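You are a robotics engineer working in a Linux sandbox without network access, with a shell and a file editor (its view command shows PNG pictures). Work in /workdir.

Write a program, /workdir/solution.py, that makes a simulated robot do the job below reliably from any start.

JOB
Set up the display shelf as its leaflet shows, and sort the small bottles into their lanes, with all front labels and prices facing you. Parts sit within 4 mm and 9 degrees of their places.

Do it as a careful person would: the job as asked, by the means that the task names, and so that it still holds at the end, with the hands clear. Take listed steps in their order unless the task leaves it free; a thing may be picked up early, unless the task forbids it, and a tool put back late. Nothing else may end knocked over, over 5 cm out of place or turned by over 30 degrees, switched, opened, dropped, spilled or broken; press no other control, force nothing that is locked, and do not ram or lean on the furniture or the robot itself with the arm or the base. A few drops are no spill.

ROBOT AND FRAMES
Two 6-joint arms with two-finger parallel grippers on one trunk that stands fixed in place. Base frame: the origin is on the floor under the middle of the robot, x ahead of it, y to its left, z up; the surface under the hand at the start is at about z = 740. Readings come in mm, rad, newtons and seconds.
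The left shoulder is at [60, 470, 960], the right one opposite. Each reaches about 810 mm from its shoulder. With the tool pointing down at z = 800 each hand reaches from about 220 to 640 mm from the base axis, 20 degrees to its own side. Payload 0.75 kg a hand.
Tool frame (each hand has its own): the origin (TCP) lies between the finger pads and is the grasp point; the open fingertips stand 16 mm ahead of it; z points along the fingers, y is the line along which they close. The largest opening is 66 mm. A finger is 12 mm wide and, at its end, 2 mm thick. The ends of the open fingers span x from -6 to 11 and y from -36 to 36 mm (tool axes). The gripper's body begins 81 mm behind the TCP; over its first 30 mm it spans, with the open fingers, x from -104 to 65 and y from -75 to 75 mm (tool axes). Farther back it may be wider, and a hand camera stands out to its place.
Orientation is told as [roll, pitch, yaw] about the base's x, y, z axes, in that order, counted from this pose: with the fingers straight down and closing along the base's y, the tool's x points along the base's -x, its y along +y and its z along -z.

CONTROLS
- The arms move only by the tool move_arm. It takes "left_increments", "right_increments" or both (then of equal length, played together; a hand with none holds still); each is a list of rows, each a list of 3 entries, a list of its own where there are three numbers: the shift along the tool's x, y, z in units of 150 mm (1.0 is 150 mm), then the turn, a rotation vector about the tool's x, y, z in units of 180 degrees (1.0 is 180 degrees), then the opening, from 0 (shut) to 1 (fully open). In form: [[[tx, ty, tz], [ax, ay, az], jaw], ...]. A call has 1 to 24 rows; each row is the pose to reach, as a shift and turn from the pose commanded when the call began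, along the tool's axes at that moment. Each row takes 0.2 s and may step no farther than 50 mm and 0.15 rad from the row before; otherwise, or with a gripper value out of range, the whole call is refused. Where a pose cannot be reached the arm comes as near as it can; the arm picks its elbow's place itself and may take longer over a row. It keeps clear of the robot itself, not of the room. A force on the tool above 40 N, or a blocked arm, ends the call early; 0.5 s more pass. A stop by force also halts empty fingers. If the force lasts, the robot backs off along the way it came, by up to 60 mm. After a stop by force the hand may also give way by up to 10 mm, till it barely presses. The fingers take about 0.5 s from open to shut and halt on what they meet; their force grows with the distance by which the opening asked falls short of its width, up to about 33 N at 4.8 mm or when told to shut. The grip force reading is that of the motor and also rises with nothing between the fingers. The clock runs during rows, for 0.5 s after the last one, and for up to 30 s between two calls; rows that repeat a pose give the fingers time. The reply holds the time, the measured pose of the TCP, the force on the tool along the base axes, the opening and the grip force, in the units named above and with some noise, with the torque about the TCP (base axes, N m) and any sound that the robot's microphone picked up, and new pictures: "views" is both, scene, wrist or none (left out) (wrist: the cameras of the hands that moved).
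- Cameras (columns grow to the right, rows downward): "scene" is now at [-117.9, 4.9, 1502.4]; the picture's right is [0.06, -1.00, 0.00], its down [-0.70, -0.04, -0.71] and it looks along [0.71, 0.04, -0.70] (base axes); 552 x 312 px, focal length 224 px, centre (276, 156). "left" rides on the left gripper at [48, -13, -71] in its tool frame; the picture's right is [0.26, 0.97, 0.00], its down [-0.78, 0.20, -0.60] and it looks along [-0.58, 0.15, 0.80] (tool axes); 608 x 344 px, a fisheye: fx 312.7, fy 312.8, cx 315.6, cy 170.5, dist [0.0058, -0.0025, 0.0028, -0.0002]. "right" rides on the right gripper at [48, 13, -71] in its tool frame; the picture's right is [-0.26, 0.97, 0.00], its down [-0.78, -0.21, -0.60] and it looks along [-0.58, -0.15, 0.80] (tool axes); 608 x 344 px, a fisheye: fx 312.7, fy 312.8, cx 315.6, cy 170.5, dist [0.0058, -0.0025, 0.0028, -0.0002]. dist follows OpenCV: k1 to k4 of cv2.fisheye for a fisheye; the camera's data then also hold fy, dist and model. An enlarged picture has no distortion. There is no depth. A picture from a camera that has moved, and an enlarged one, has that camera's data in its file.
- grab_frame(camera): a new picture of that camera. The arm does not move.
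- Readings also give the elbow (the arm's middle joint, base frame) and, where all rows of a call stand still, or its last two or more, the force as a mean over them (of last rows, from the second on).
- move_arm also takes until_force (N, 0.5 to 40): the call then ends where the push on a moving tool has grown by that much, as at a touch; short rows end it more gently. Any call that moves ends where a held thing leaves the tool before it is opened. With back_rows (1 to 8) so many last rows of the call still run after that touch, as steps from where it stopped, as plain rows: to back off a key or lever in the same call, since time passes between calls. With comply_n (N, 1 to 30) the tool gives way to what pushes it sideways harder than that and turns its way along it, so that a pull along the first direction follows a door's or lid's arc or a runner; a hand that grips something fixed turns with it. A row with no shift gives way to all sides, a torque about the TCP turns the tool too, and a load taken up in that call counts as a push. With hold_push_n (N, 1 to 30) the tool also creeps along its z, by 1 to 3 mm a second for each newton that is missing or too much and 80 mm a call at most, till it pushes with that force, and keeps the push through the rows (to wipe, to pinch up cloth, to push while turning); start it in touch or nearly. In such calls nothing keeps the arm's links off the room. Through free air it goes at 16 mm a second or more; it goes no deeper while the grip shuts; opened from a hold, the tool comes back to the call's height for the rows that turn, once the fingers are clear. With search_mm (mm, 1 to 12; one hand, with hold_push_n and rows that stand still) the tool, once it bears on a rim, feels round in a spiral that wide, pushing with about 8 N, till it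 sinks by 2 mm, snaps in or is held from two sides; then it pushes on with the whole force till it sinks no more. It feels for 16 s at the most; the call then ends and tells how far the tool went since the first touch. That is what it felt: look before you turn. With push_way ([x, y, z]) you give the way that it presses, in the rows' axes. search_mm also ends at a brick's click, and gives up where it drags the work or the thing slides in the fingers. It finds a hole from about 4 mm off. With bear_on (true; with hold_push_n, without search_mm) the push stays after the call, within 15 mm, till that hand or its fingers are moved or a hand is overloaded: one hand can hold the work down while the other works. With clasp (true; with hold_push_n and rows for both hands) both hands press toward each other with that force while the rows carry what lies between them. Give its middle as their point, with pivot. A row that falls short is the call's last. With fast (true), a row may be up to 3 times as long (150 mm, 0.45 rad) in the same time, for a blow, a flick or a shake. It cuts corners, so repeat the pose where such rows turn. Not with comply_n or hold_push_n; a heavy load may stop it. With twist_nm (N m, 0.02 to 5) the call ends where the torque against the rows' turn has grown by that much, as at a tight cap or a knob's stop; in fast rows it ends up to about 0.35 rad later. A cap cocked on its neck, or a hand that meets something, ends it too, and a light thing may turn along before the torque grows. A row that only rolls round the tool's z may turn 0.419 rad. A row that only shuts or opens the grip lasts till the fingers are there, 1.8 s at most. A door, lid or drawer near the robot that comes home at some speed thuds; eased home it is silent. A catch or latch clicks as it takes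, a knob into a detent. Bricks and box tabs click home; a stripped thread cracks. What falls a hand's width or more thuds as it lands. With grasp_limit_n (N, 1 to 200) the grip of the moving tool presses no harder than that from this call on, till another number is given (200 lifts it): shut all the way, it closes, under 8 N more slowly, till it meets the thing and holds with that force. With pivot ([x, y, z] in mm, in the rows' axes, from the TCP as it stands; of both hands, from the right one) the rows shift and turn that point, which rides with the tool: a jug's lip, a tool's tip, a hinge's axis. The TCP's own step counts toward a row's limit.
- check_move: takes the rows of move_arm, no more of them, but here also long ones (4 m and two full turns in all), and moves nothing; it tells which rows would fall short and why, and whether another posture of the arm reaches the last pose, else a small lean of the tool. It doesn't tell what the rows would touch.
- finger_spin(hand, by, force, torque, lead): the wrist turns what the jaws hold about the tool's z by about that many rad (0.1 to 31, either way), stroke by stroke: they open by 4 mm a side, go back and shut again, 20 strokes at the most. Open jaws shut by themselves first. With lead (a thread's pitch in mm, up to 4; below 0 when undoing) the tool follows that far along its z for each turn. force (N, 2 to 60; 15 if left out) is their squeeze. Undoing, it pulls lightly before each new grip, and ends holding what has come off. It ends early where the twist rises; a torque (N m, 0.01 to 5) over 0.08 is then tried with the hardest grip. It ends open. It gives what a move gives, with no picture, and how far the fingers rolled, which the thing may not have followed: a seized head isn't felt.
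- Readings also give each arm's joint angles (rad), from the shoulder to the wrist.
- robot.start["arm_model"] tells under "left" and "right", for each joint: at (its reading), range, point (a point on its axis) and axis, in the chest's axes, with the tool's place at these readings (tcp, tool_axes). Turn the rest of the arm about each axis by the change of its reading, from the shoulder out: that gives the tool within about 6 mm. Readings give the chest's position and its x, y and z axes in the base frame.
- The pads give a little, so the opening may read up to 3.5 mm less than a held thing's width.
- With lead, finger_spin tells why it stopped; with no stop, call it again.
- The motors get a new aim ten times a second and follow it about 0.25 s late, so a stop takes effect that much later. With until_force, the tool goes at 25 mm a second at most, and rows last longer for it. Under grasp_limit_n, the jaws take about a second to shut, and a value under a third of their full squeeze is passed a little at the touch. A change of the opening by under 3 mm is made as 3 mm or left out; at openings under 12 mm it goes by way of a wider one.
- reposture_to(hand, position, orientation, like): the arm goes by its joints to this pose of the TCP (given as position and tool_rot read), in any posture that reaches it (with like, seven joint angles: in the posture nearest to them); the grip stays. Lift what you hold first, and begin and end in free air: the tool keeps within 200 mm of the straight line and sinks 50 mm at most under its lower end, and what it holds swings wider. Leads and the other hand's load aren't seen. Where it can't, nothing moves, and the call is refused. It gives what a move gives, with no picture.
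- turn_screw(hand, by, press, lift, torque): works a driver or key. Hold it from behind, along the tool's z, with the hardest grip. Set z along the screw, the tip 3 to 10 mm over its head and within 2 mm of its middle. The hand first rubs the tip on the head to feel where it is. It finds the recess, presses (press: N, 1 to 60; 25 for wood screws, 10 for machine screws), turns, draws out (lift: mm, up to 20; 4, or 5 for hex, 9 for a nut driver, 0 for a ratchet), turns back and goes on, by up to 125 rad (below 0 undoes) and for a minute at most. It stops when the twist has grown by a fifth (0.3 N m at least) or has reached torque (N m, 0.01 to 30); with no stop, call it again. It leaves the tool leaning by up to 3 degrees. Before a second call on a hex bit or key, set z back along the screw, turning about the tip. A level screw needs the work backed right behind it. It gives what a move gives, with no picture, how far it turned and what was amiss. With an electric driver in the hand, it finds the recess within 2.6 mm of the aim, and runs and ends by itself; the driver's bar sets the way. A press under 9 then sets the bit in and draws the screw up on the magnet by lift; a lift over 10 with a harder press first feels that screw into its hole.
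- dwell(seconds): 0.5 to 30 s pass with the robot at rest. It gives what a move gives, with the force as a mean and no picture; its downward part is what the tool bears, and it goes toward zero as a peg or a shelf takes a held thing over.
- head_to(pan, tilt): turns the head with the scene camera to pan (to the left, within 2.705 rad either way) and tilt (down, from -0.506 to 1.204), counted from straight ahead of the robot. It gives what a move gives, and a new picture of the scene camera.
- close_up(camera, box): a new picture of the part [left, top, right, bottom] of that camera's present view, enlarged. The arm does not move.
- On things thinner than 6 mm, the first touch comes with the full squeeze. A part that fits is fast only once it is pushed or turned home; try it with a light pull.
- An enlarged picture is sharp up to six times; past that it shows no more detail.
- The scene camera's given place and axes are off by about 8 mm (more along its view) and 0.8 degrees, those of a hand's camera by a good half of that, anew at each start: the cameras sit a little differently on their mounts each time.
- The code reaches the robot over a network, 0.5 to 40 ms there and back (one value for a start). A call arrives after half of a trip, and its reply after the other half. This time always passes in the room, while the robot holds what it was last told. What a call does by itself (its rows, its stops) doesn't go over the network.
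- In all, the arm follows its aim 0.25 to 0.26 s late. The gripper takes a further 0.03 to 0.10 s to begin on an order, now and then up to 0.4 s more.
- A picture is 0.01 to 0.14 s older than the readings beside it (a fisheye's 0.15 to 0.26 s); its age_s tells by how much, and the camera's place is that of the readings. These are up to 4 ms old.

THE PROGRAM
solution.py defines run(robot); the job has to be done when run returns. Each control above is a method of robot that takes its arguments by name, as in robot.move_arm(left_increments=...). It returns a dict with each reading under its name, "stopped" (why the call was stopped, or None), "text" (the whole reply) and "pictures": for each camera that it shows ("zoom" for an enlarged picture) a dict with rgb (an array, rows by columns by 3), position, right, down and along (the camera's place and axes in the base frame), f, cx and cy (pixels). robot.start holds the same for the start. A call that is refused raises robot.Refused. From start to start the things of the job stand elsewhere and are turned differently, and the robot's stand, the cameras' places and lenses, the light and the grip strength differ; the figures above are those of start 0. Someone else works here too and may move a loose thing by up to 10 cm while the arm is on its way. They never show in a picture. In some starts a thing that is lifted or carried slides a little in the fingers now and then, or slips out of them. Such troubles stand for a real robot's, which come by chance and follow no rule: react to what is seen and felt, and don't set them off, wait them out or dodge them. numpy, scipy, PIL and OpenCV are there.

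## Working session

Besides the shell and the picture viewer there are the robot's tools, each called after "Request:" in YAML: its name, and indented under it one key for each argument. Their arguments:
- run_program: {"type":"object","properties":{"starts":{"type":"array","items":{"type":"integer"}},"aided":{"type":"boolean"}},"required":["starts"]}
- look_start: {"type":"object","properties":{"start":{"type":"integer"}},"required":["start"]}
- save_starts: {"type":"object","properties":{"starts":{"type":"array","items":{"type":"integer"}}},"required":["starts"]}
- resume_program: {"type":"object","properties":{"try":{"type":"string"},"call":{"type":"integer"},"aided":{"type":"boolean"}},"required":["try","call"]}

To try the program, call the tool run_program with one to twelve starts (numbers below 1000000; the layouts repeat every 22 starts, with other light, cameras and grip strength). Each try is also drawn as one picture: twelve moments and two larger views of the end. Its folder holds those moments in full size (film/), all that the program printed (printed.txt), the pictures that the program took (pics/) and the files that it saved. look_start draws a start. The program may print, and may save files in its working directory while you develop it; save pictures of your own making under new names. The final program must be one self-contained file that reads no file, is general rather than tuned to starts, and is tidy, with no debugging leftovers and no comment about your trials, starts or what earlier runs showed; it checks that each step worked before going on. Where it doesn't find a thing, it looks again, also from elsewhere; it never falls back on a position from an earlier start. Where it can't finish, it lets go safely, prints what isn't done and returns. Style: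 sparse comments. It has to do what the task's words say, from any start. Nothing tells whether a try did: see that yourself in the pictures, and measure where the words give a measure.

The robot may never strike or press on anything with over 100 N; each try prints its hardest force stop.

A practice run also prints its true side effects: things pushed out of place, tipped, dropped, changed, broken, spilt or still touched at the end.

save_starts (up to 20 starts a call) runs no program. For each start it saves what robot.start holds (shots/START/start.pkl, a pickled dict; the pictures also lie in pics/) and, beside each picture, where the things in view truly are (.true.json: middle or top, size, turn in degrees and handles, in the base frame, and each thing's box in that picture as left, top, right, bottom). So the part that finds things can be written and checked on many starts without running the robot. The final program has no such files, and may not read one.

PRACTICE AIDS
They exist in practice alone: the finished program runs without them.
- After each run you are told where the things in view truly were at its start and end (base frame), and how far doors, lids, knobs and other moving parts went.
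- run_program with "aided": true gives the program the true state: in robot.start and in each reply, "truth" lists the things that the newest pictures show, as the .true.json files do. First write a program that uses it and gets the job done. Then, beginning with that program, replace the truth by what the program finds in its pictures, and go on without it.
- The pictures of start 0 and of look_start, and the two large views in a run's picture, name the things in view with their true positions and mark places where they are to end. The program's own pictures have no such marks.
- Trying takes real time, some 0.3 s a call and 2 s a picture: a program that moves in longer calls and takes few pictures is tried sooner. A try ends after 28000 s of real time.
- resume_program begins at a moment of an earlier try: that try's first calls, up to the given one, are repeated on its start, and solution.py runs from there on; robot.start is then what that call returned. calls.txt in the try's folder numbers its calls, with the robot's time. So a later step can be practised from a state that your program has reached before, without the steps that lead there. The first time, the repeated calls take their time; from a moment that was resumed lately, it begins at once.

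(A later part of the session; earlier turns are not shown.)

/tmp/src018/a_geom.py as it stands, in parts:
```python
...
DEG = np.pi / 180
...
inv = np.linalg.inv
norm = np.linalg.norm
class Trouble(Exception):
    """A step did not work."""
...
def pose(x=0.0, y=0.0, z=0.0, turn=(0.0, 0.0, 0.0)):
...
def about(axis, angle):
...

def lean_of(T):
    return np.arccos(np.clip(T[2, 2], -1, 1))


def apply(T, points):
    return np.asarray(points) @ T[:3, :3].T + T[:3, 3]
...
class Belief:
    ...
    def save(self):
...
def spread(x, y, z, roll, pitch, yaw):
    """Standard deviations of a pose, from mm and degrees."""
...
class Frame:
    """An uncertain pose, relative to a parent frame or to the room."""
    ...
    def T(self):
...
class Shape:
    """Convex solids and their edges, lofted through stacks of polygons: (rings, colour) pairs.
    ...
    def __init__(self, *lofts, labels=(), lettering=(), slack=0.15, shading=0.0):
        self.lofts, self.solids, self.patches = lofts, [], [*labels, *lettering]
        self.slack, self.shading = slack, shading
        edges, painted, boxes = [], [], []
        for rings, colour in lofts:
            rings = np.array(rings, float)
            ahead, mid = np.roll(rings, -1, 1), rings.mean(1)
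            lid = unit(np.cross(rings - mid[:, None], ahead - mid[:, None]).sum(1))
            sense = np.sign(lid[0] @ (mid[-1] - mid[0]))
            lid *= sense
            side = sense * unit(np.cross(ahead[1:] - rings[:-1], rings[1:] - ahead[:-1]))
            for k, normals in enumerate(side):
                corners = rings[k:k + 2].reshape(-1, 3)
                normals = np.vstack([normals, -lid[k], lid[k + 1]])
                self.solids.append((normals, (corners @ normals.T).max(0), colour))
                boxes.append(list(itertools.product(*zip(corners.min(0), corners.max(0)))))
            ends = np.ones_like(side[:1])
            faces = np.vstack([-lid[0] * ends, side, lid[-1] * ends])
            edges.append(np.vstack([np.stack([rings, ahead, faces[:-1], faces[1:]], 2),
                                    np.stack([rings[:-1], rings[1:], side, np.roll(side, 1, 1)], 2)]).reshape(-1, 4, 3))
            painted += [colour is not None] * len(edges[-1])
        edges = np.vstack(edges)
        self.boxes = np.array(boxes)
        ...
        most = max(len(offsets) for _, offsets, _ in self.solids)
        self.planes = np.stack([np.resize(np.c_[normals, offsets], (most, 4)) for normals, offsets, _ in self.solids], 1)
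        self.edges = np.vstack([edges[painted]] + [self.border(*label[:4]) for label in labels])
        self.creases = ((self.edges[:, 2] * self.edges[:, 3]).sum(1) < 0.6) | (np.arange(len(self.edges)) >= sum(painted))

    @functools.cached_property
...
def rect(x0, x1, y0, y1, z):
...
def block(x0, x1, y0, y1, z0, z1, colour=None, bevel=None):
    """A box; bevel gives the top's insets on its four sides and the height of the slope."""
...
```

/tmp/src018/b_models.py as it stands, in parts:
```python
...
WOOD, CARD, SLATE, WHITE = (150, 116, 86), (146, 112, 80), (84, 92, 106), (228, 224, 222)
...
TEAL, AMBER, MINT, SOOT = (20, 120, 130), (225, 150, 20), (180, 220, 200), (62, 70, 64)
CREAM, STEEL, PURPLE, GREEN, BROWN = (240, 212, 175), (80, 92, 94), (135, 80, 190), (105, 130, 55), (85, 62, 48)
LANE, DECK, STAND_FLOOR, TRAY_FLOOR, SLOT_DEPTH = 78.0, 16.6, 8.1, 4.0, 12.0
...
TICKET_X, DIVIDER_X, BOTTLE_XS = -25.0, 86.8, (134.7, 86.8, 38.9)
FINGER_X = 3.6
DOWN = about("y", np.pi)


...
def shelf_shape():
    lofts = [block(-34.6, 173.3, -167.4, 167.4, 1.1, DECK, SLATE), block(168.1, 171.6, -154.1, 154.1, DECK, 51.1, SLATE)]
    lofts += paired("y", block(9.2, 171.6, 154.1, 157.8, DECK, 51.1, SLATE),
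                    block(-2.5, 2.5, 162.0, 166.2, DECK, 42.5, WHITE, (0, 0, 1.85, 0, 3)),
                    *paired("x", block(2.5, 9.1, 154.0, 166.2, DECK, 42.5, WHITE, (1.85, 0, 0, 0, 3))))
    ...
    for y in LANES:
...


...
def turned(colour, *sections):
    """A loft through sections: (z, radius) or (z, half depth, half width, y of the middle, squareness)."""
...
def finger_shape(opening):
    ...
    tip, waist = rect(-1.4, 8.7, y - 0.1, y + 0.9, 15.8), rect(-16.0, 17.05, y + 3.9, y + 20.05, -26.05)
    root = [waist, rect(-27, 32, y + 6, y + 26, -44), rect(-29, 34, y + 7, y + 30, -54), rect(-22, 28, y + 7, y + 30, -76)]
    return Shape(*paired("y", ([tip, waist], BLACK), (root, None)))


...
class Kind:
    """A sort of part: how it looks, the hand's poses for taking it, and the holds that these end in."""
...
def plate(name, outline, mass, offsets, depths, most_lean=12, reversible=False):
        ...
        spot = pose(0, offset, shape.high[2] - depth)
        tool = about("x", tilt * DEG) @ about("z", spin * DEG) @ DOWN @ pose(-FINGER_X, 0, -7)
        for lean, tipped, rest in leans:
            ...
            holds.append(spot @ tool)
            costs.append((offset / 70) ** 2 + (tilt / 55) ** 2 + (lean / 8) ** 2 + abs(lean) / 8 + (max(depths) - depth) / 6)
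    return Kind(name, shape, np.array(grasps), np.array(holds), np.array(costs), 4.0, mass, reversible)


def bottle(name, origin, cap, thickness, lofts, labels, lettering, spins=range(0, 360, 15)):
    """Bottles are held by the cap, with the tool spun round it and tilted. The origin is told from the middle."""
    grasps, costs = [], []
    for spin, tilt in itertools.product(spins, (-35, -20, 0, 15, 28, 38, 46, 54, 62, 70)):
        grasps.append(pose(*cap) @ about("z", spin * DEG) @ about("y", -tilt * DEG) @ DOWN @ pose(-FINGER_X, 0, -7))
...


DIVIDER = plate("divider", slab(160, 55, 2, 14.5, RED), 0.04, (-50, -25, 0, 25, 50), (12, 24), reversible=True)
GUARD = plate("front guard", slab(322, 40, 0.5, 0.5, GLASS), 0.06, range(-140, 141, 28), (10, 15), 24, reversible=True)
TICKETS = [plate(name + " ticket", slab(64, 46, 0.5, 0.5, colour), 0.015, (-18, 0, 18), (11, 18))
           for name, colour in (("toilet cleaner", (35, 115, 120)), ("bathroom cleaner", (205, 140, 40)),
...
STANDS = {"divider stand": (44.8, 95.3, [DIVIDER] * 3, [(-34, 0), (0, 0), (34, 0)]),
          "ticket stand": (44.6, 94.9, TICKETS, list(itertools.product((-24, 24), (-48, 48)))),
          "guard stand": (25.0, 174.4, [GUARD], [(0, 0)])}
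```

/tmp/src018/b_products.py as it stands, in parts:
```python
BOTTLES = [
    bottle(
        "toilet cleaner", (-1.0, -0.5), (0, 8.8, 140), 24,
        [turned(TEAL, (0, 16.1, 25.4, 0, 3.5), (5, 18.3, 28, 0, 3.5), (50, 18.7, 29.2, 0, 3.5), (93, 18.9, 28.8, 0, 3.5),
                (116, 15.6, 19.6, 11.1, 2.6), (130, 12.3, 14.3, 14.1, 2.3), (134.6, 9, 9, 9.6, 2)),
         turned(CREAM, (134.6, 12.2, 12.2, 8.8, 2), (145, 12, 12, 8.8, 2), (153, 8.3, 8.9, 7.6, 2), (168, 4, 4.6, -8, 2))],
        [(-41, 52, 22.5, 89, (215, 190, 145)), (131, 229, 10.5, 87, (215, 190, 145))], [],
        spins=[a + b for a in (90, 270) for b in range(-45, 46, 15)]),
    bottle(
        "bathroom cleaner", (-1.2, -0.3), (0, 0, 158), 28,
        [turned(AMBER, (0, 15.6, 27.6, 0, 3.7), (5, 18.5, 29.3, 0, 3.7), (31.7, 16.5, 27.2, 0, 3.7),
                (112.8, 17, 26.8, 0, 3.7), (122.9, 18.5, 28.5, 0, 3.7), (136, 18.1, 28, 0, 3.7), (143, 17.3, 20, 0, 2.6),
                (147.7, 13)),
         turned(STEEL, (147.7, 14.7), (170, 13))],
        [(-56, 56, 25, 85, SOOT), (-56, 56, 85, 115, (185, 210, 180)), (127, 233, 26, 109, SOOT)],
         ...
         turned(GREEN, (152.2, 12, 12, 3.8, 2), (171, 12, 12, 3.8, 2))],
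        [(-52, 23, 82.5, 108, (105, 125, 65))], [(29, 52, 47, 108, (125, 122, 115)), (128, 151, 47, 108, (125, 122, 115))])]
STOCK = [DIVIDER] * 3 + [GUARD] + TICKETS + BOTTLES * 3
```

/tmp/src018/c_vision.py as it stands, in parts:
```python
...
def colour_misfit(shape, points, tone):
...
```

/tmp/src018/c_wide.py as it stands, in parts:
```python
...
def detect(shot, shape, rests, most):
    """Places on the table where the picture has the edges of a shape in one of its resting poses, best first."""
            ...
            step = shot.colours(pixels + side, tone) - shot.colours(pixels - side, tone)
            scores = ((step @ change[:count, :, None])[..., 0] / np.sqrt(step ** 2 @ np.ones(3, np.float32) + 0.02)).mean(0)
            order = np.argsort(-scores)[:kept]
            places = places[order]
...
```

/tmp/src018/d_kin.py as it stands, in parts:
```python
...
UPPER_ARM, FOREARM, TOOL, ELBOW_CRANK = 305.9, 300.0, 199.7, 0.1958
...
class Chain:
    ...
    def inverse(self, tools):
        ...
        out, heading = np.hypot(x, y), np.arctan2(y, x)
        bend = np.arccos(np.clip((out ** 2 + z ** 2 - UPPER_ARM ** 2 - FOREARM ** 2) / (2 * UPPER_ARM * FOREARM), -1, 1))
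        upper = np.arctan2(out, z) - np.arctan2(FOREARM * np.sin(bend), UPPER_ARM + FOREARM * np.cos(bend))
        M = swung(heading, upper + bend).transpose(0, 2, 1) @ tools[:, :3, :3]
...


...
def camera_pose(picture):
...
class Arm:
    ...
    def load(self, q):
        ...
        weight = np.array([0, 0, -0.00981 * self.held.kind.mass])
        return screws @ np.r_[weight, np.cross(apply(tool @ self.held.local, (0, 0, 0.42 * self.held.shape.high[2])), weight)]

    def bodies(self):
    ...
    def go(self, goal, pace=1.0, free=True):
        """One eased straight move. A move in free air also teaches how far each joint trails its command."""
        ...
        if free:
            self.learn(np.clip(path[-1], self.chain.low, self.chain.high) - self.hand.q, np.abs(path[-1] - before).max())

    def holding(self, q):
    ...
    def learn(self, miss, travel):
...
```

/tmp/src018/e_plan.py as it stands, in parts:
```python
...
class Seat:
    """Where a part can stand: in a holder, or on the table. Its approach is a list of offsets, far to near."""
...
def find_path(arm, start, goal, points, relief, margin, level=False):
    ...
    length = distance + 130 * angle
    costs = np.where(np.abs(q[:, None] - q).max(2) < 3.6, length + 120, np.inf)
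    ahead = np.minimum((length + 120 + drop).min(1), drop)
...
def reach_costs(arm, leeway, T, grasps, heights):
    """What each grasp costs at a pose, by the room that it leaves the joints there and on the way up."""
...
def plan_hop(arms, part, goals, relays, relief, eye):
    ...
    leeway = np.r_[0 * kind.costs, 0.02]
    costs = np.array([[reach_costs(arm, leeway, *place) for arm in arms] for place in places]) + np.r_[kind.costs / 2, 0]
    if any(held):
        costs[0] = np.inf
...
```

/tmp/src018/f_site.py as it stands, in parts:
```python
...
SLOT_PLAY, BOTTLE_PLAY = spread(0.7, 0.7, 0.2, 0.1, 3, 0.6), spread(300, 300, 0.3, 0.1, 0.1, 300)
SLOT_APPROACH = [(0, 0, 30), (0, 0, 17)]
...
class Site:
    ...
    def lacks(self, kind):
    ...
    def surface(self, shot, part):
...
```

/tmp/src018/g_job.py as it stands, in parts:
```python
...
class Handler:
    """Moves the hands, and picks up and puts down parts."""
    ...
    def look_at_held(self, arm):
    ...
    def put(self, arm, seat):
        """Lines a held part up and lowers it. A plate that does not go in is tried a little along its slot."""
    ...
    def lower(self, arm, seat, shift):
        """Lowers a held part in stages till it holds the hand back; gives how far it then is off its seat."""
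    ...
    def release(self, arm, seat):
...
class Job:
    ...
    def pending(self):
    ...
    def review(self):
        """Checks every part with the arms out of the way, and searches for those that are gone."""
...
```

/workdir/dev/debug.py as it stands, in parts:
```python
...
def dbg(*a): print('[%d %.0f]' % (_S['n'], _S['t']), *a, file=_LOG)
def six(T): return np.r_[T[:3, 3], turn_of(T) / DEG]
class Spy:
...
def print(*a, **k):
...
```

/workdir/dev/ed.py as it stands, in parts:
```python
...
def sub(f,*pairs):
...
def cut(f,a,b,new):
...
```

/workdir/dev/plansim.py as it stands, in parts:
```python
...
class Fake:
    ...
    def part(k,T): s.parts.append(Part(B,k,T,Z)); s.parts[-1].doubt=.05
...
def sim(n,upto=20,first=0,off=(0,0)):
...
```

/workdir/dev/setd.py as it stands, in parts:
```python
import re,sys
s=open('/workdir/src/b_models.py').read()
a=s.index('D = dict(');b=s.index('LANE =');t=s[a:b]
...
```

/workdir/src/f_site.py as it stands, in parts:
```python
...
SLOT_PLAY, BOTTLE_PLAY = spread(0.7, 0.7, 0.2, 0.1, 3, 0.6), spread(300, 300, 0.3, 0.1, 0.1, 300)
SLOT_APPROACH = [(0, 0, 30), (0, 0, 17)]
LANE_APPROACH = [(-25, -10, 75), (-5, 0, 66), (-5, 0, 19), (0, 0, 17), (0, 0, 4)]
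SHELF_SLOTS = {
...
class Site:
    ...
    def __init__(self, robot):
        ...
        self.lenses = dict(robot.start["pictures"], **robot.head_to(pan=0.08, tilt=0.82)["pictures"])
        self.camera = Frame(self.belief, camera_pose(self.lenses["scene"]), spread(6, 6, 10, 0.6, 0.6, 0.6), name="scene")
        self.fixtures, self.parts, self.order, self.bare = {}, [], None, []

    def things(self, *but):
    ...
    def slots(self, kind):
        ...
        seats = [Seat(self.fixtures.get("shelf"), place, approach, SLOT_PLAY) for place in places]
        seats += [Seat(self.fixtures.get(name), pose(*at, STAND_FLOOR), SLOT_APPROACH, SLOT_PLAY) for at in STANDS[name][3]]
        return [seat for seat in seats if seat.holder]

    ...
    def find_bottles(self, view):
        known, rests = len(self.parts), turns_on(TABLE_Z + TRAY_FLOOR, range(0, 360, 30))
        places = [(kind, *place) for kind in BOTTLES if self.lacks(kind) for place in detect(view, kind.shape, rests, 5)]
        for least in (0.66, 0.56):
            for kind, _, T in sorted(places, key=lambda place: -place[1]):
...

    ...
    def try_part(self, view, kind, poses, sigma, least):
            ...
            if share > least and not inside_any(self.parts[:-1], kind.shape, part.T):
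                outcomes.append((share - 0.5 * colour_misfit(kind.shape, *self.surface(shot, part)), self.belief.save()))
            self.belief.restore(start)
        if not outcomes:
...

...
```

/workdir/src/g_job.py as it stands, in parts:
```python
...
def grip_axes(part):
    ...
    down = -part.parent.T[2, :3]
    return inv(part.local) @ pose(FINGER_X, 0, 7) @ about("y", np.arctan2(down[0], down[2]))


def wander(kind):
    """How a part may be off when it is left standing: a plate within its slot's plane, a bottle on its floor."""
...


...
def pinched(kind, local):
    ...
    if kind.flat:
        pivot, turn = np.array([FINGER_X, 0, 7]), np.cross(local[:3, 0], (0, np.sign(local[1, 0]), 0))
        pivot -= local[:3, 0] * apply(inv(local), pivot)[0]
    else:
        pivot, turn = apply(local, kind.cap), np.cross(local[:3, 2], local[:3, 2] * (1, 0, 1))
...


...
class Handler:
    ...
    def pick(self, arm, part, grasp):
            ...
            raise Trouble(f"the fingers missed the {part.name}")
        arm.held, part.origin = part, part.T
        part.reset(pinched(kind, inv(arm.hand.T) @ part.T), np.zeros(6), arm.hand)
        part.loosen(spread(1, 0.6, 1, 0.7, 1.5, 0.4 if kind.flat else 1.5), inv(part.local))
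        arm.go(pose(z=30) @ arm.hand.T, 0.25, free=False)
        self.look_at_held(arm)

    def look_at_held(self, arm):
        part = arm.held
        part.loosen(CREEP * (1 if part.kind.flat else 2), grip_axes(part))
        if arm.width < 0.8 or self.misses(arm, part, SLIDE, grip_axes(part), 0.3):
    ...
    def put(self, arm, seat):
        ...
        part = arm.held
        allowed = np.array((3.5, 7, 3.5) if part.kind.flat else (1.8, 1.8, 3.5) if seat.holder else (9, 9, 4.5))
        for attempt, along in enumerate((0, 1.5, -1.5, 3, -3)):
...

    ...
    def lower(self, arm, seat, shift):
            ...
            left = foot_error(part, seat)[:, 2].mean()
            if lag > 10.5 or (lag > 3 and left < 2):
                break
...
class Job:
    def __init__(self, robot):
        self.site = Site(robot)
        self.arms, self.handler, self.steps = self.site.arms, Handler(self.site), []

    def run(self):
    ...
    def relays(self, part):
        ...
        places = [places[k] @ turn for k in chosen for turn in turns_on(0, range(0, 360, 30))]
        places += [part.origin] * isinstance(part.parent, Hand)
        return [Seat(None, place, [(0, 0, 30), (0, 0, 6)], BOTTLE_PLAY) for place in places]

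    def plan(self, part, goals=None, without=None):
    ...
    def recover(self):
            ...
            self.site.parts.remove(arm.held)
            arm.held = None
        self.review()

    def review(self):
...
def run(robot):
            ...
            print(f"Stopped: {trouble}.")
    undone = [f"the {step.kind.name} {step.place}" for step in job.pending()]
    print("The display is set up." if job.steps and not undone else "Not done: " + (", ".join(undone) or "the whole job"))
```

```bash
cd /workdir/dev; python3 - <<'EOF'
from ed import *
sub('src/a_geom.py',
'''        self.planes = np.stack([np.resize(np.c_[normals, offsets], (most, 4)) for normals, offsets, _ in self.solids], 1)
''','''        self.planes = np.stack([np.resize(np.c_[solid[:2]], (most, 4)) for solid in self.solids], 1)
''',
'''        self.creases = ((self.edges[:, 2] * self.edges[:, 3]).sum(1) < 0.6) | (np.arange(len(self.edges)) >= sum(painted))
''','''        self.creases = (self.edges[:, 2] * self.edges[:, 3]).sum(1) < 0.6
        self.creases[sum(painted):] = True
''',
'''def lean_of(T):
    return np.arccos(np.clip(T[2, 2], -1, 1))


''','')
sub('dev/debug.py', "def six(T)", "def lean_of(T): return np.arccos(np.clip(T[2, 2], -1, 1))\ndef six(T)")
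sub('src/b_models.py',
'''    lofts = [block(-34.6, 173.3, -167.4, 167.4, 1.1, DECK, SLATE), block(168.1, 171.6, -154.1, 154.1, DECK, 51.1, SLATE)]
''','''    lofts = [block(-34.6, 173.3, -167.4, 167.4, 1.1, DECK, SLATE),
             block(168.1, 171.6, -154.1, 154.1, DECK, 51.1, SLATE)]
''',
'''    root = [waist, rect(-27, 32, y + 6, y + 26, -44), rect(-29, 34, y + 7, y + 30, -54), rect(-22, 28, y + 7, y + 30, -76)]
''','''    root = [waist, rect(-27, 32, y + 6, y + 26, -44), rect(-29, 34, y + 7, y + 30, -54),
            rect(-22, 28, y + 7, y + 30, -76)]
''',
'''            costs.append((offset / 70) ** 2 + (tilt / 55) ** 2 + (lean / 8) ** 2 + abs(lean) / 8 + (max(depths) - depth) / 6)
''','''            costs.append(norm([offset / 70, tilt / 55, lean / 8]) ** 2 + abs(lean) / 8 + (max(depths) - depth) / 6)
''',
'''FINGER_X = 3.6
DOWN = about("y", np.pi)
''','''PADS = np.array([3.6, 0, 7])  # the middle of the finger pads, in the tool's axes
DOWN = about("y", np.pi)
''',
'''@ about("z", spin * DEG) @ DOWN @ pose(-FINGER_X, 0, -7)''','''@ about("z", spin * DEG) @ DOWN @ pose(*-PADS)''')
cut('src/b_models.py','''    grasps, costs = [], []
    for spin, tilt''','''

DIVIDER = ''','''    turns = np.array(list(itertools.product(spins, (-35, -20, 0, 15, 28, 38, 46, 54, 62, 70))))
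    grasps = pose(*cap) @ [about("z", spin) @ about("y", -tilt) for spin, tilt in turns * DEG] @ DOWN @ pose(*-PADS)
    shape = Shape(*lofts, labels=labels, lettering=lettering, slack=0.4, shading=0.3)
    return Kind(name, shape, grasps, grasps, (turns[:, 1] / 50) ** 2, thickness, 0.22, False, np.array(cap), origin)
''')
sub('src/b_products.py',
'''        [turned(TEAL, (0, 16.1, 25.4, 0, 3.5), (5, 18.3, 28, 0, 3.5), (50, 18.7, 29.2, 0, 3.5), (93, 18.9, 28.8, 0, 3.5),
                (116, 15.6, 19.6, 11.1, 2.6), (130, 12.3, 14.3, 14.1, 2.3), (134.6, 9, 9, 9.6, 2)),
         turned(CREAM, (134.6, 12.2, 12.2, 8.8, 2), (145, 12, 12, 8.8, 2), (153, 8.3, 8.9, 7.6, 2), (168, 4, 4.6, -8, 2))],
''','''        [turned(TEAL, (0, 16.1, 25.4, 0, 3.5), (5, 18.3, 28, 0, 3.5), (50, 18.7, 29.2, 0, 3.5),
                (93, 18.9, 28.8, 0, 3.5), (116, 15.6, 19.6, 11.1, 2.6), (130, 12.3, 14.3, 14.1, 2.3),
                (134.6, 9, 9, 9.6, 2)),
         turned(CREAM, (134.6, 12.2, 12.2, 8.8, 2), (145, 12, 12, 8.8, 2), (153, 8.3, 8.9, 7.6, 2),
                (168, 4, 4.6, -8, 2))],
''',
'''                (112.8, 17, 26.8, 0, 3.7), (122.9, 18.5, 28.5, 0, 3.7), (136, 18.1, 28, 0, 3.7), (143, 17.3, 20, 0, 2.6),
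                (147.7, 13)),
''','''                (112.8, 17, 26.8, 0, 3.7), (122.9, 18.5, 28.5, 0, 3.7), (136, 18.1, 28, 0, 3.7),
                (143, 17.3, 20, 0, 2.6), (147.7, 13)),
''',
'''(105, 125, 65))], [(29, 52''','''(105, 125, 65))],
        [(29, 52''')
sub('src/c_wide.py',
'''            scores = ((step @ change[:count, :, None])[..., 0] / np.sqrt(step ** 2 @ np.ones(3, np.float32) + 0.02)).mean(0)
''','''            strength = np.sqrt(step ** 2 @ np.ones(3, np.float32) + 0.02)
            scores = ((step @ change[:count, :, None])[..., 0] / strength).mean(0)
''')
sub('src/d_kin.py',
'''        bend = np.arccos(np.clip((out ** 2 + z ** 2 - UPPER_ARM ** 2 - FOREARM ** 2) / (2 * UPPER_ARM * FOREARM), -1, 1))
''','''        bend = np.arccos(((out ** 2 + z ** 2 - UPPER_ARM ** 2 - FOREARM ** 2) / (2 * UPPER_ARM * FOREARM)).clip(-1, 1))
''',
'''        return screws @ np.r_[weight, np.cross(apply(tool @ self.held.local, (0, 0, 0.42 * self.held.shape.high[2])), weight)]
''','''        middle = apply(tool @ self.held.local, (0, 0, 0.42 * self.held.shape.high[2]))
        return screws @ np.r_[weight, np.cross(middle, weight)]
''',
'''            self.learn(np.clip(path[-1], self.chain.low, self.chain.high) - self.hand.q, np.abs(path[-1] - before).max())
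''','''            self.learn(path[-1].clip(self.chain.low, self.chain.high) - self.hand.q, np.abs(path[-1] - before).max())
''')
sub('src/e_plan.py',
'''    costs = np.array([[reach_costs(arm, leeway, *place) for arm in arms] for place in places]) + np.r_[kind.costs / 2, 0]
''','''    costs = np.r_[kind.costs / 2, 0] + [[reach_costs(arm, leeway, *place) for arm in arms] for place in places]
''',
'''np.where(np.abs(q[:, None] - q).max(2) < 3.6, length''','''np.where((np.abs(q[:, None] - q).max(2) < 3.6) & (angle < 3), length''')
sub('src/f_site.py',
'''        self.camera = Frame(self.belief, camera_pose(self.lenses["scene"]), spread(6, 6, 10, 0.6, 0.6, 0.6), name="scene")
''','''        self.camera = Frame(self.belief, camera_pose(self.lenses["scene"]), spread(6, 6, 10, 0.6, 0.6, 0.6),
                            name="scene")
''',
'''        seats += [Seat(self.fixtures.get(name), pose(*at, STAND_FLOOR), SLOT_APPROACH, SLOT_PLAY) for at in STANDS[name][3]]
''','''        seats += [Seat(self.fixtures.get(name), pose(x, y, STAND_FLOOR), SLOT_APPROACH, SLOT_PLAY)
                  for x, y in STANDS[name][3]]
''',
'''        places = [(kind, *place) for kind in BOTTLES if self.lacks(kind) for place in detect(view, kind.shape, rests, 5)]
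''','''        places = [(kind, *at) for kind in filter(self.lacks, BOTTLES) for at in detect(view, kind.shape, rests, 5)]
''',
'''                outcomes.append((share - 0.5 * colour_misfit(kind.shape, *self.surface(shot, part)), self.belief.save()))
''','''                misfit = colour_misfit(kind.shape, *self.surface(shot, part))
                outcomes.append((share - 0.5 * misfit, self.belief.save()))
''',
'''SLOT_APPROACH = [(0, 0, 30), (0, 0, 17)]
''','''SLOT_APPROACH, TABLE_APPROACH = [(0, 0, 30), (0, 0, 17)], [(0, 0, 30), (0, 0, 6)]
''')
sub('src/g_job.py',
'''pose(FINGER_X, 0, 7) @ about''','''pose(*PADS) @ about''',
'''        pivot, turn = np.array([FINGER_X, 0, 7]), np.cross(local[:3, 0], (0, np.sign(local[1, 0]), 0))
        pivot -= local[:3, 0] * apply(inv(local), pivot)[0]
''','''        pivot = PADS - local[:3, 0] * apply(inv(local), PADS)[0]
        turn = np.cross(local[:3, 0], (0, np.sign(local[1, 0]), 0))
''',
'''def wander(kind):''','''def barely_held(part):
    return apply(inv(part.local), PADS)[2] > (part.shape.high[2] - 1 if part.kind.flat else part.kind.cap[2] + 9)


def seat_under(part):
    approach, play = (SLOT_APPROACH, SLOT_PLAY) if part.kind.flat else (TABLE_APPROACH, BOTTLE_PLAY)
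    return Seat(part.parent, part.local, approach, play)


def wander(kind):''',
'''        arm.held, part.origin = part, part.T
''','''        arm.held, part.origin = part, seat_under(part)
''',
'''        arm.go(pose(z=30) @ arm.hand.T, 0.25, free=False)
        self.look_at_held(arm)
''','''        arm.go(pose(z=30) @ arm.hand.T, 0.25, free=False)
        self.look_at_held(arm)
        if barely_held(part):
            self.lower(arm, part.origin, np.zeros(3))
            self.release(arm, part.origin)
''',
'''(1.8, 1.8, 3.5) if seat.holder''','''(1.8, 1.8, 4.5) if seat.holder''',
'''(lag > 3 and left < 2):''','''(lag > 3 and left < (2 if part.kind.flat else 4.5)):''',
'''        places += [part.origin] * isinstance(part.parent, Hand)
        return [Seat(None, place, [(0, 0, 30), (0, 0, 6)], BOTTLE_PLAY) for place in places]
''','''        places += [part.origin.T] if isinstance(part.parent, Hand) else []
        return [Seat(None, place, TABLE_APPROACH, BOTTLE_PLAY) for place in places]
''',
'''        self.arms, self.handler, self.steps = self.site.arms, Handler(self.site), []
''','''        self.arms, self.handler, self.steps, self.fallen = self.site.arms, Handler(self.site), [], None
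''',
'''            arm.held = None
        self.review()
''','''            self.fallen, arm.held = arm.held.kind, None
        self.review()
        if self.fallen and self.site.lacks(self.fallen):
            raise Trouble(f"the {self.fallen.name} fell and is not found standing")
        self.fallen = None
''',
'''    undone = [f"the {step.kind.name} {step.place}" for step in job.pending()]
    print("The display is set up." if job.steps and not undone else "Not done: " + (", ".join(undone) or "the whole job"))
''','''    undone = [f"the {step.kind.name} {step.place}" for step in job.pending()] if job.steps else ["the whole job"]
    print(f"Not done: {', '.join(undone)}." if undone else "The display is set up.")
''')
EOF
cd ..; grep -n "FINGER_X" src/* dev/*.py; ./build.sh dev/debug.py; grep -n '.\{121,\}' src/*.py; cat dev/ps.sh; sed -n 1,200p dev/fake.py | head -60
```

```text
1997 solution.py
cd /workdir/dev; for k in 0 1; do python3 -c "
from plansim import *
for n in range($k,22,2): sim(n,$1)" > o$k.txt 2>&1 & done; wait; sort -n o0.txt o1.txt
from lib import *
class Fake:
    def __init__(s,run):
        s.d=d=pickle.load(open(f'/workdir/runs/{run}/tiles.pkl','rb')); s.start=d['start']; L=d['lens']; s.n=0
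        s.f=L['f']*5.5; s.c=np.array([L['cx'],L['cy']])*5.5-.5; J=np.full((1716,3036,3),np.nan,np.float32)
        for rgb,f,c in d['tiles'][::-1]:
            k=s.f/f; P=cv2.warpAffine(rgb.astype(np.float32),np.c_[np.eye(2)*k,s.c-c*k],J.shape[1::-1],flags=cv2.INTER_CUBIC,borderValue=3*[np.nan]); b=np.isfinite(J+P)
            J=np.where(np.isnan(J),P*(J[b].sum()+1)/(P[b].sum()+1),J)
        s.J=J[tuple(distance_transform_edt(np.isnan(J[...,0]),return_indices=True)[1])]
    def head_to(s,**k): return dict(pictures=dict(scene=s.d['lens']))
    def close_up(s,camera,box):
        s.n+=1;L=s.d['lens']; z=552/(box[2]-box[0]); f=L['f']*z; c=(np.array([L['cx'],L['cy']])-box[:2])*z; k=f/s.f
        return dict(pictures=dict(zoom=dict(rgb=cv2.warpAffine(s.J,np.c_[np.eye(2)*k,c-.5-s.c*k],(552,312)).clip(0,255),f=f,cx=c[0],cy=c[1])))
def site_of(run):
    r=Fake(run); site=Site(r)
    for a in site.arms: a.read(r.d['last'])
    return r,site
if __name__=='__main__':
  verbose='v' in sys.argv
  if verbose:
    _f=fit
    last=[0];_d=detect
    def detect(*a,**k):
        r=_d(*a,**k); print('\nDET',' '.join('%.2f(%d,%d)'%(s,T[0,3],T[1,3]) for s,T in r[:7]),end=''); return r
    def fit(shot,things,bodies,least):
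        a=things[0].name[:4]+'(%d,%d)'%tuple(things[0].T[:2,3]); r=_f(shot,things,bodies,least)
        print(('; '+a if a!=last[0] else '')+' %d'%((r or 0)*100),end=''); last[0]=a; return r
  import lib; lib.fit=fit; lib.detect=detect
  for S in sys.argv[1:]:
    if S=='v': continue
    r,site=site_of('012_start'+S); t=time.time(); o=site.overview(); ok=site.search(o)
    print(S,ok,list(site.fixtures),len(site.parts),'lacks',{k.name for k in STOCK if site.lacks(k)},'order',site.order,'bare',len(site.bare),'pics',r.n,'%.0fs'%(time.time()-t))
    E=[]
    for t in r.start['truth']:
        p=min(site.parts,key=lambda p:norm(apply(p.T,(0,0,p.shape.high[2]/2))-t['centre']))
        E.append(np.r_[apply(p.T,(0,0,p.shape.high[2]/2))-t['centre'],(yaw_of(p.T)/DEG-t['yaw'])%(180 if p.kind.reversible else 360)-90])
        if p.name not in t['name']: print('WRONG',p.name,t['name'])
    print(np.array(E).T[[0,1,3]].round().astype(int)); print([(p.name[:3],round(yaw_of(p.T)/DEG),round(p.doubt/DEG)) for p in site.parts if p.kind.cap is not None and (p.T[1,3]<0 or p.kind.round)])
    cv2.imwrite(f'/workdir/m{S}.png',overlay(o,[*site.fixtures.values(),*site.parts],site.bodies(site.camera),1.6)[...,::-1])
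```

```bash
cd /workdir/dev; python3 - <<'EOF'
from ed import *
sub('src/g_job.py','''            self.lower(arm, part.origin, np.zeros(3))
            self.release(arm, part.origin)
''','''            self.put(arm, part.origin)
''')
EOF
cd ..; ./build.sh dev/debug.py; cd dev; head -12 lib.py; (timeout 250 python3 fake.py 66 74 | cut -c1-220) ; timeout 300 python3 -c "
from plansim import *
for n in (11,14): sim(n,20)"
```

```text
1996 solution.py
import os; os.environ["OMP_NUM_THREADS"]="1"; os.environ["OPENBLAS_NUM_THREADS"]="1"
import sys, glob, pickle, types, time
sys.path.insert(0,'/workdir')
for _f in sorted(glob.glob('/workdir/src/[a-y]_*.py')): exec(compile(open(_f).read(),_f,'exec'))
from mont import mont
np.set_printoptions(suppress=True,precision=2,linewidth=170)
def reading(r,h):
    T=pose(*r[h+'_position']);T[:3,:3]=Rotation.from_euler('xyz',r[h+'_tool_rot']).as_matrix()@np.diag([-1.,1,-1]);return T
def campose(c):
    T=pose(*c['position']);T[:3,:3]=Rotation.from_matrix(np.array([c['right'],c['down'],c['along']]).T).as_matrix();return T
def six(T): return np.r_[T[:3,3],turn_of(T)/DEG]
def overlay(shot,things,bodies,s=1):
66 True ['shelf', 'leaflet', 'tray 2', 'tray 3', 'divider stand', 'ticket stand', 'guard stand'] 20 lacks set() order [0 1 2 3] bare 122 pics 38 25s
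[[ 2  2  2  3  5  5  5  4  0  0  2 -1  0  1  4  5]
 [13 13 14 15 14 14 13 14 14 14 14 14 15 15 14 14]
 [ 0  0  0  0  0  0  0  0 -1 -3  0  0  2  1  0 -1]]
[('bat', -175, 180), ('ble', 142, 4), ('flo', -12, 180), ('toi', 167, 180), ('ble', -66, 4), ('bat', 5, 180), ('ble', 80, 49), ('flo', 6, 180)]
74 True ['shelf', 'leaflet', 'tray 2', 'tray 3', 'divider stand', 'ticket stand', 'guard stand'] 20 lacks set() order [0 1 2 3] bare 103 pics 40 26s
[[ 16  16  16  15  14  14  14  14  16  16  17  15  16  17  15  14]
 [-10 -10 -10 -11 -11 -10 -10  -9 -11 -11 -11 -11 -11 -12 -11 -11]
 [  0   0   0   0   0   0   0   0   0  -4   0  -1   1   0   0  -1]]
[('bat', -169, 180), ('ble', 138, 4), ('flo', -6, 180), ('ble', -72, 4), ('toi', 173, 180), ('ble', 20, 22), ('bat', 12, 180), ('flo', 13, 180)]
11 y98 l2 l1 l1 l2(111,8) r0l1 r3 r2 r2 l2 l2 r2l4 l3 r6 r1l1 l4 l2 r4l2 r5 r4 l3 | 24 26s
14 y55 l4(57,2) l2 l1 l3(112,2) r4 r2 r2 r2 l2 l2 r0l4 l4 r5 r3l1 l4 l3 r4r3 r5 r3 l1r3 | 24 25s
```

```bash
cd /workdir; rm -rf /tmp/src019; cp -r src /tmp/src019; rm -f m*.png; df -h /workdir | tail -1
```

```text
/dev/vda        252G  7.9G   74G  10% /
```

Request:
run_program:
  starts: [145,141,165,168,170,174]
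  aided: true

```text
start 145: the program ran to its end; ended at 1654 s after 1339 calls; force stops 0; side effects: none; picture: runs/019_start145/film.png
truly, at the start (base frame, mm): lane divider middle [344.0, 363.0, 775.0], turned -107.0 degrees; lane divider middle [376.0, 353.0, 775.0], turned -107.0 degrees; lane divider middle [409.0, 343.0, 775.0], turned -107.0 degrees; front guard middle [639.0, 67.0, 768.0], turned -91.0 degrees; toilet cleaner ticket middle [405.0, -276.0, 771.0], turned -94.0 degrees; bathroom cleaner ticket middle [364.0, -177.0, 771.0], turned -94.0 degrees; bleach ticket middle [357.0, -273.0, 771.0], turned -94.0 degrees; floor cleaner ticket middle [411.0, -180.0, 771.0], turned -94.0 degrees; small bleach bottle middle [564.0, 493.0, 837.0], turned 47.0 degrees; small toilet cleaner bottle middle [559.0, 406.0, 829.0], turned -85.0 degrees; small floor cleaner bottle middle [553.0, 317.0, 829.0], turned 79.0 degrees; small bathroom cleaner bottle middle [642.0, 488.0, 829.0], turned -107.0 degrees; small toilet cleaner bottle middle [637.0, 399.0, 829.0], turned 102.0 degrees; small bleach bottle middle [631.0, 312.0, 837.0], turned -163.0 degrees; small bathroom cleaner bottle middle [519.0, -194.0, 829.0], turned 95.0 degrees; small floor cleaner bottle middle [517.0, -282.0, 829.0], turned -101.0 degrees
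truly, at the end (base frame, mm): lane divider middle [496.0, 143.0, 783.0], turned 0.0 degrees; lane divider middle [494.0, 65.0, 783.0], turned 180.0 degrees; lane divider middle [495.0, -14.0, 783.0], turned 180.0 degrees; front guard middle [408.0, 66.0, 776.0], turned -90.0 degrees; toilet cleaner ticket middle [383.0, 182.0, 779.0], turned -90.0 degrees; bathroom cleaner ticket middle [383.0, 104.0, 779.0], turned -90.0 degrees; bleach ticket middle [383.0, 26.0, 779.0], turned -90.0 degrees; floor cleaner ticket middle [383.0, -52.0, 779.0], turned -90.0 degrees; small bleach bottle middle [544.0, 25.0, 849.0], turned -91.0 degrees; small toilet cleaner bottle middle [543.0, 182.0, 841.0], turned -87.0 degrees; small floor cleaner bottle middle [448.0, -53.0, 842.0], turned -90.0 degrees; small bathroom cleaner bottle middle [545.0, 102.0, 841.0], turned -89.0 degrees; small toilet cleaner bottle middle [496.0, 182.0, 841.0], turned -88.0 degrees; small bleach bottle middle [495.0, 26.0, 849.0], turned -91.0 degrees; small bathroom cleaner bottle middle [448.0, 103.0, 841.0], turned -91.0 degrees; small floor cleaner bottle middle [545.0, -51.0, 842.0], turned -90.0 degrees
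The display is set up.

start 141: the program ran to its end; ended at 1213 s after 1020 calls; force stops 0; side effects: none; picture: runs/019_start141/film.png
truly, at the start (base frame, mm): lane divider middle [299.0, 365.0, 775.0], turned -77.0 degrees; lane divider middle [332.0, 373.0, 775.0], turned -77.0 degrees; lane divider middle [365.0, 381.0, 775.0], turned -77.0 degrees; front guard middle [652.0, 99.0, 768.0], turned -92.0 degrees; toilet cleaner ticket middle [435.0, -320.0, 771.0], turned -86.0 degrees; bathroom cleaner ticket middle [381.0, -227.0, 771.0], turned -86.0 degrees; bleach ticket middle [387.0, -323.0, 771.0], turned -86.0 degrees; floor cleaner ticket middle [429.0, -224.0, 771.0], turned -86.0 degrees; small bleach bottle middle [557.0, 515.0, 837.0], turned 52.0 degrees; small toilet cleaner bottle middle [559.0, 428.0, 829.0], turned -80.0 degrees; small floor cleaner bottle middle [562.0, 339.0, 829.0], turned 84.0 degrees; small bathroom cleaner bottle middle [635.0, 517.0, 829.0], turned -102.0 degrees; small toilet cleaner bottle middle [638.0, 428.0, 829.0], turned 107.0 degrees; small bleach bottle middle [640.0, 341.0, 837.0], turned -158.0 degrees; small bathroom cleaner bottle middle [553.0, -181.0, 829.0], turned 95.0 degrees; small floor cleaner bottle middle [551.0, -269.0, 829.0], turned -101.0 degrees
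truly, at the end (base frame, mm): lane divider middle [496.0, 143.0, 783.0], turned 0.0 degrees; lane divider middle [494.0, 65.0, 783.0], turned 180.0 degrees; lane divider middle [496.0, -13.0, 783.0], turned 0.0 degrees; front guard middle [408.0, 65.0, 776.0], turned -90.0 degrees; toilet cleaner ticket middle [383.0, 182.0, 779.0], turned -90.0 degrees; bathroom cleaner ticket middle [383.0, 105.0, 779.0], turned -90.0 degrees; bleach ticket middle [383.0, 27.0, 779.0], turned -90.0 degrees; floor cleaner ticket middle [383.0, -51.0, 779.0], turned -90.0 degrees; small bleach bottle middle [544.0, 24.0, 849.0], turned -88.0 degrees; small toilet cleaner bottle middle [543.0, 182.0, 841.0], turned -87.0 degrees; small floor cleaner bottle middle [447.0, -51.0, 842.0], turned -89.0 degrees; small bathroom cleaner bottle middle [544.0, 102.0, 841.0], turned -90.0 degrees; small toilet cleaner bottle middle [494.0, 182.0, 841.0], turned -89.0 degrees; small bleach bottle middle [495.0, 25.0, 849.0], turned -91.0 degrees; small bathroom cleaner bottle middle [449.0, 103.0, 841.0], turned -91.0 degrees; small floor cleaner bottle middle [543.0, -53.0, 842.0], turned -89.0 degrees
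The display is set up.

start 165: the program ran to its end; ended at 403 s after 275 calls; force stops 0; side effects: none; picture: runs/019_start165/film.png
truly, at the start (base frame, mm): lane divider middle [322.0, 429.0, 775.0], turned -113.0 degrees; lane divider middle [354.0, 416.0, 775.0], turned -113.0 degrees; lane divider middle [385.0, 403.0, 775.0], turned -113.0 degrees; front guard middle [655.0, 121.0, 768.0], turned -89.0 degrees; toilet cleaner ticket middle [381.0, -244.0, 771.0], turned -74.0 degrees; bathroom cleaner ticket middle [309.0, -165.0, 771.0], turned -74.0 degrees; bleach ticket middle [335.0, -257.0, 771.0], turned -74.0 degrees; floor cleaner ticket middle [355.0, -151.0, 771.0], turned -74.0 degrees; small bleach bottle middle [529.0, 548.0, 837.0], turned 46.0 degrees; small toilet cleaner bottle middle [523.0, 461.0, 829.0], turned -86.0 degrees; small floor cleaner bottle middle [517.0, 372.0, 829.0], turned 78.0 degrees; small bathroom cleaner bottle middle [607.0, 543.0, 829.0], turned -108.0 degrees; small toilet cleaner bottle middle [601.0, 454.0, 829.0], turned 101.0 degrees; small bleach bottle middle [595.0, 367.0, 837.0], turned -164.0 degrees; small bathroom cleaner bottle middle [528.0, -141.0, 829.0], turned 93.0 degrees; small floor cleaner bottle middle [524.0, -229.0, 829.0], turned -103.0 degrees
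truly, at the end (base frame, mm): lane divider middle [496.0, 193.0, 783.0], turned 180.0 degrees; lane divider middle [494.0, 37.0, 783.0], turned 0.0 degrees; lane divider middle [495.0, 115.0, 783.0], turned 0.0 degrees; front guard middle [655.0, 121.0, 768.0], turned -89.0 degrees; toilet cleaner ticket middle [381.0, -244.0, 771.0], turned -74.0 degrees; bathroom cleaner ticket middle [309.0, -165.0, 771.0], turned -74.0 degrees; bleach ticket middle [335.0, -257.0, 771.0], turned -74.0 degrees; floor cleaner ticket middle [355.0, -151.0, 771.0], turned -74.0 degrees; small bleach bottle middle [529.0, 548.0, 837.0], turned 46.0 degrees; small toilet cleaner bottle middle [523.0, 461.0, 829.0], turned -86.0 degrees; small floor cleaner bottle middle [517.0, 372.0, 829.0], turned 78.0 degrees; small bathroom cleaner bottle middle [607.0, 543.0, 829.0], turned -108.0 degrees; small toilet cleaner bottle middle [601.0, 454.0, 829.0], turned 101.0 degrees; small bleach bottle middle [595.0, 367.0, 837.0], turned -164.0 degrees; small bathroom cleaner bottle middle [528.0, -141.0, 829.0], turned 93.0 degrees; small floor cleaner bottle middle [524.0, -229.0, 829.0], turned -103.0 degrees
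Stopped: the front guard does not get in its slot.
Not done: the front guard in its slot, the bleach ticket at lane 1, the toilet cleaner ticket at lane 2, the bathroom cleaner ticket at lane 3, the fl

start 168: the program ran to its end; ended at 941 s after 720 calls; force stops 0; side effects: shelf toilet2 is still touched; picture: runs/019_start168/film.png
truly, at the start (base frame, mm): lane divider middle [351.0, 356.0, 775.0], turned -81.0 degrees; lane divider middle [384.0, 362.0, 775.0], turned -81.0 degrees; lane divider middle [418.0, 367.0, 775.0], turned -81.0 degrees; front guard middle [640.0, 60.0, 768.0], turned -86.0 degrees; toilet cleaner ticket middle [425.0, -313.0, 771.0], turned -108.0 degrees; bathroom cleaner ticket middle [410.0, -207.0, 771.0], turned -108.0 degrees; bleach ticket middle [379.0, -298.0, 771.0], turned -108.0 degrees; floor cleaner ticket middle [455.0, -222.0, 771.0], turned -108.0 degrees; small bleach bottle middle [523.0, 494.0, 837.0], turned 61.0 degrees; small toilet cleaner bottle middle [540.0, 409.0, 829.0], turned -71.0 degrees; small floor cleaner bottle middle [558.0, 321.0, 829.0], turned 93.0 degrees; small bathroom cleaner bottle middle [599.0, 509.0, 829.0], turned -93.0 degrees; small toilet cleaner bottle middle [617.0, 422.0, 829.0], turned 116.0 degrees; small bleach bottle middle [634.0, 337.0, 837.0], turned -149.0 degrees; small bathroom cleaner bottle middle [555.0, -188.0, 829.0], turned 97.0 degrees; small floor cleaner bottle middle [557.0, -275.0, 829.0], turned -99.0 degrees
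truly, at the end (base frame, mm): lane divider middle [496.0, 143.0, 783.0], turned 180.0 degrees; lane divider middle [495.0, 65.0, 783.0], turned -180.0 degrees; lane divider middle [496.0, -13.0, 783.0], turned 0.0 degrees; front guard middle [408.0, 65.0, 776.0], turned -90.0 degrees; toilet cleaner ticket middle [384.0, 181.0, 779.0], turned -90.0 degrees; bathroom cleaner ticket middle [383.0, 104.0, 779.0], turned -90.0 degrees; bleach ticket middle [383.0, 27.0, 779.0], turned -90.0 degrees; floor cleaner ticket middle [383.0, -51.0, 779.0], turned -90.0 degrees; small bleach bottle middle [523.0, 494.0, 837.0], turned 61.0 degrees; small toilet cleaner bottle middle [542.0, 184.0, 841.0], turned -87.0 degrees; small floor cleaner bottle middle [558.0, 321.0, 829.0], turned 93.0 degrees; small bathroom cleaner bottle middle [600.0, 509.0, 829.0], turned -93.0 degrees; small toilet cleaner bottle middle [496.0, 182.0, 841.0], turned -89.0 degrees; small bleach bottle middle [634.0, 337.0, 837.0], turned -149.0 degrees; small bathroom cleaner bottle middle [555.0, -188.0, 829.0], turned 97.0 degrees; small floor cleaner bottle middle [557.0, -275.0, 829.0], turned -99.0 degrees
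Stopped: the toilet cleaner does not get in the front of lane 1.
Not done: the toilet cleaner in the front of lane 1, the bathroom cleaner in the back of lane 2, the bathroom cleaner in the middle of lane 2, the bat

start 170: the program ran to its end; ended at 1138 s after 985 calls; force stops 0; side effects: none; picture: runs/019_start170/film.png
truly, at the start (base frame, mm): lane divider middle [358.0, 368.0, 775.0], turned -100.0 degrees; lane divider middle [391.0, 362.0, 775.0], turned -100.0 degrees; lane divider middle [425.0, 356.0, 775.0], turned -100.0 degrees; front guard middle [653.0, 69.0, 768.0], turned -92.0 degrees; toilet cleaner ticket middle [381.0, -299.0, 771.0], turned -110.0 degrees; bathroom cleaner ticket middle [369.0, -192.0, 771.0], turned -110.0 degrees; bleach ticket middle [336.0, -282.0, 771.0], turned -110.0 degrees; floor cleaner ticket middle [414.0, -209.0, 771.0], turned -110.0 degrees; small bleach bottle middle [544.0, 493.0, 837.0], turned 50.0 degrees; small toilet cleaner bottle middle [544.0, 407.0, 829.0], turned -82.0 degrees; small floor cleaner bottle middle [545.0, 317.0, 829.0], turned 82.0 degrees; small bathroom cleaner bottle middle [622.0, 494.0, 829.0], turned -104.0 degrees; small toilet cleaner bottle middle [623.0, 404.0, 829.0], turned 105.0 degrees; small bleach bottle middle [623.0, 318.0, 837.0], turned -160.0 degrees; small bathroom cleaner bottle middle [518.0, -186.0, 829.0], turned 104.0 degrees; small floor cleaner bottle middle [531.0, -273.0, 829.0], turned -92.0 degrees
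truly, at the end (base frame, mm): lane divider middle [496.0, 65.0, 783.0], turned -180.0 degrees; lane divider middle [494.0, 143.0, 783.0], turned 180.0 degrees; lane divider middle [494.0, -13.0, 783.0], turned 0.0 degrees; front guard middle [408.0, 65.0, 776.0], turned -90.0 degrees; toilet cleaner ticket middle [383.0, 182.0, 779.0], turned -90.0 degrees; bathroom cleaner ticket middle [383.0, 105.0, 779.0], turned -90.0 degrees; bleach ticket middle [383.0, 27.0, 779.0], turned -90.0 degrees; floor cleaner ticket middle [383.0, -51.0, 779.0], turned -90.0 degrees; small bleach bottle middle [543.0, 24.0, 849.0], turned -91.0 degrees; small toilet cleaner bottle middle [543.0, 182.0, 841.0], turned -87.0 degrees; small floor cleaner bottle middle [448.0, -51.0, 842.0], turned -90.0 degrees; small bathroom cleaner bottle middle [544.0, 104.0, 841.0], turned -90.0 degrees; small toilet cleaner bottle middle [494.0, 183.0, 841.0], turned -90.0 degrees; small bleach bottle middle [449.0, 27.0, 849.0], turned -89.0 degrees; small bathroom cleaner bottle middle [448.0, 105.0, 841.0], turned -91.0 degrees; small floor cleaner bottle middle [544.0, -51.0, 842.0], turned -90.0 degrees
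The display is set up.

start 174: the program ran to its end; ended at 1311 s after 1118 calls; force stops 0; side effects: none; picture: runs/019_start174/film.png
truly, at the start (base frame, mm): lane divider middle [316.0, 384.0, 775.0], turned -103.0 degrees; lane divider middle [349.0, 376.0, 775.0], turned -103.0 degrees; lane divider middle [382.0, 368.0, 775.0], turned -103.0 degrees; front guard middle [625.0, 83.0, 768.0], turned -90.0 degrees; toilet cleaner ticket middle [343.0, -304.0, 771.0], turned -117.0 degrees; bathroom cleaner ticket middle [344.0, -196.0, 771.0], turned -117.0 degrees; bleach ticket middle [300.0, -281.0, 771.0], turned -117.0 degrees; floor cleaner ticket middle [387.0, -218.0, 771.0], turned -117.0 degrees; small bleach bottle middle [517.0, 512.0, 837.0], turned 56.0 degrees; small toilet cleaner bottle middle [526.0, 426.0, 829.0], turned -76.0 degrees; small floor cleaner bottle middle [536.0, 337.0, 829.0], turned 88.0 degrees; small bathroom cleaner bottle middle [594.0, 520.0, 829.0], turned -98.0 degrees; small toilet cleaner bottle middle [605.0, 432.0, 829.0], turned 111.0 degrees; small bleach bottle middle [614.0, 345.0, 837.0], turned -154.0 degrees; small bathroom cleaner bottle middle [531.0, -189.0, 829.0], turned 93.0 degrees; small floor cleaner bottle middle [526.0, -277.0, 829.0], turned -103.0 degrees
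truly, at the end (base frame, mm): lane divider middle [496.0, 143.0, 783.0], turned 0.0 degrees; lane divider middle [496.0, 65.0, 783.0], turned 180.0 degrees; lane divider middle [495.0, -13.0, 783.0], turned 0.0 degrees; front guard middle [408.0, 65.0, 776.0], turned -90.0 degrees; toilet cleaner ticket middle [383.0, 182.0, 779.0], turned -90.0 degrees; bathroom cleaner ticket middle [383.0, 105.0, 779.0], turned -90.0 degrees; bleach ticket middle [383.0, 26.0, 779.0], turned -90.0 degrees; floor cleaner ticket middle [383.0, -51.0, 779.0], turned -90.0 degrees; small bleach bottle middle [448.0, 25.0, 849.0], turned -89.0 degrees; small toilet cleaner bottle middle [543.0, 183.0, 841.0], turned -88.0 degrees; small floor cleaner bottle middle [449.0, -51.0, 842.0], turned -88.0 degrees; small bathroom cleaner bottle middle [542.0, 103.0, 841.0], turned -90.0 degrees; small toilet cleaner bottle middle [495.0, 182.0, 841.0], turned -89.0 degrees; small bleach bottle middle [495.0, 24.0, 849.0], turned -90.0 degrees; small bathroom cleaner bottle middle [449.0, 103.0, 841.0], turned -91.0 degrees; small floor cleaner bottle middle [543.0, -51.0, 842.0], turned -89.0 degrees
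The display is set up.
```

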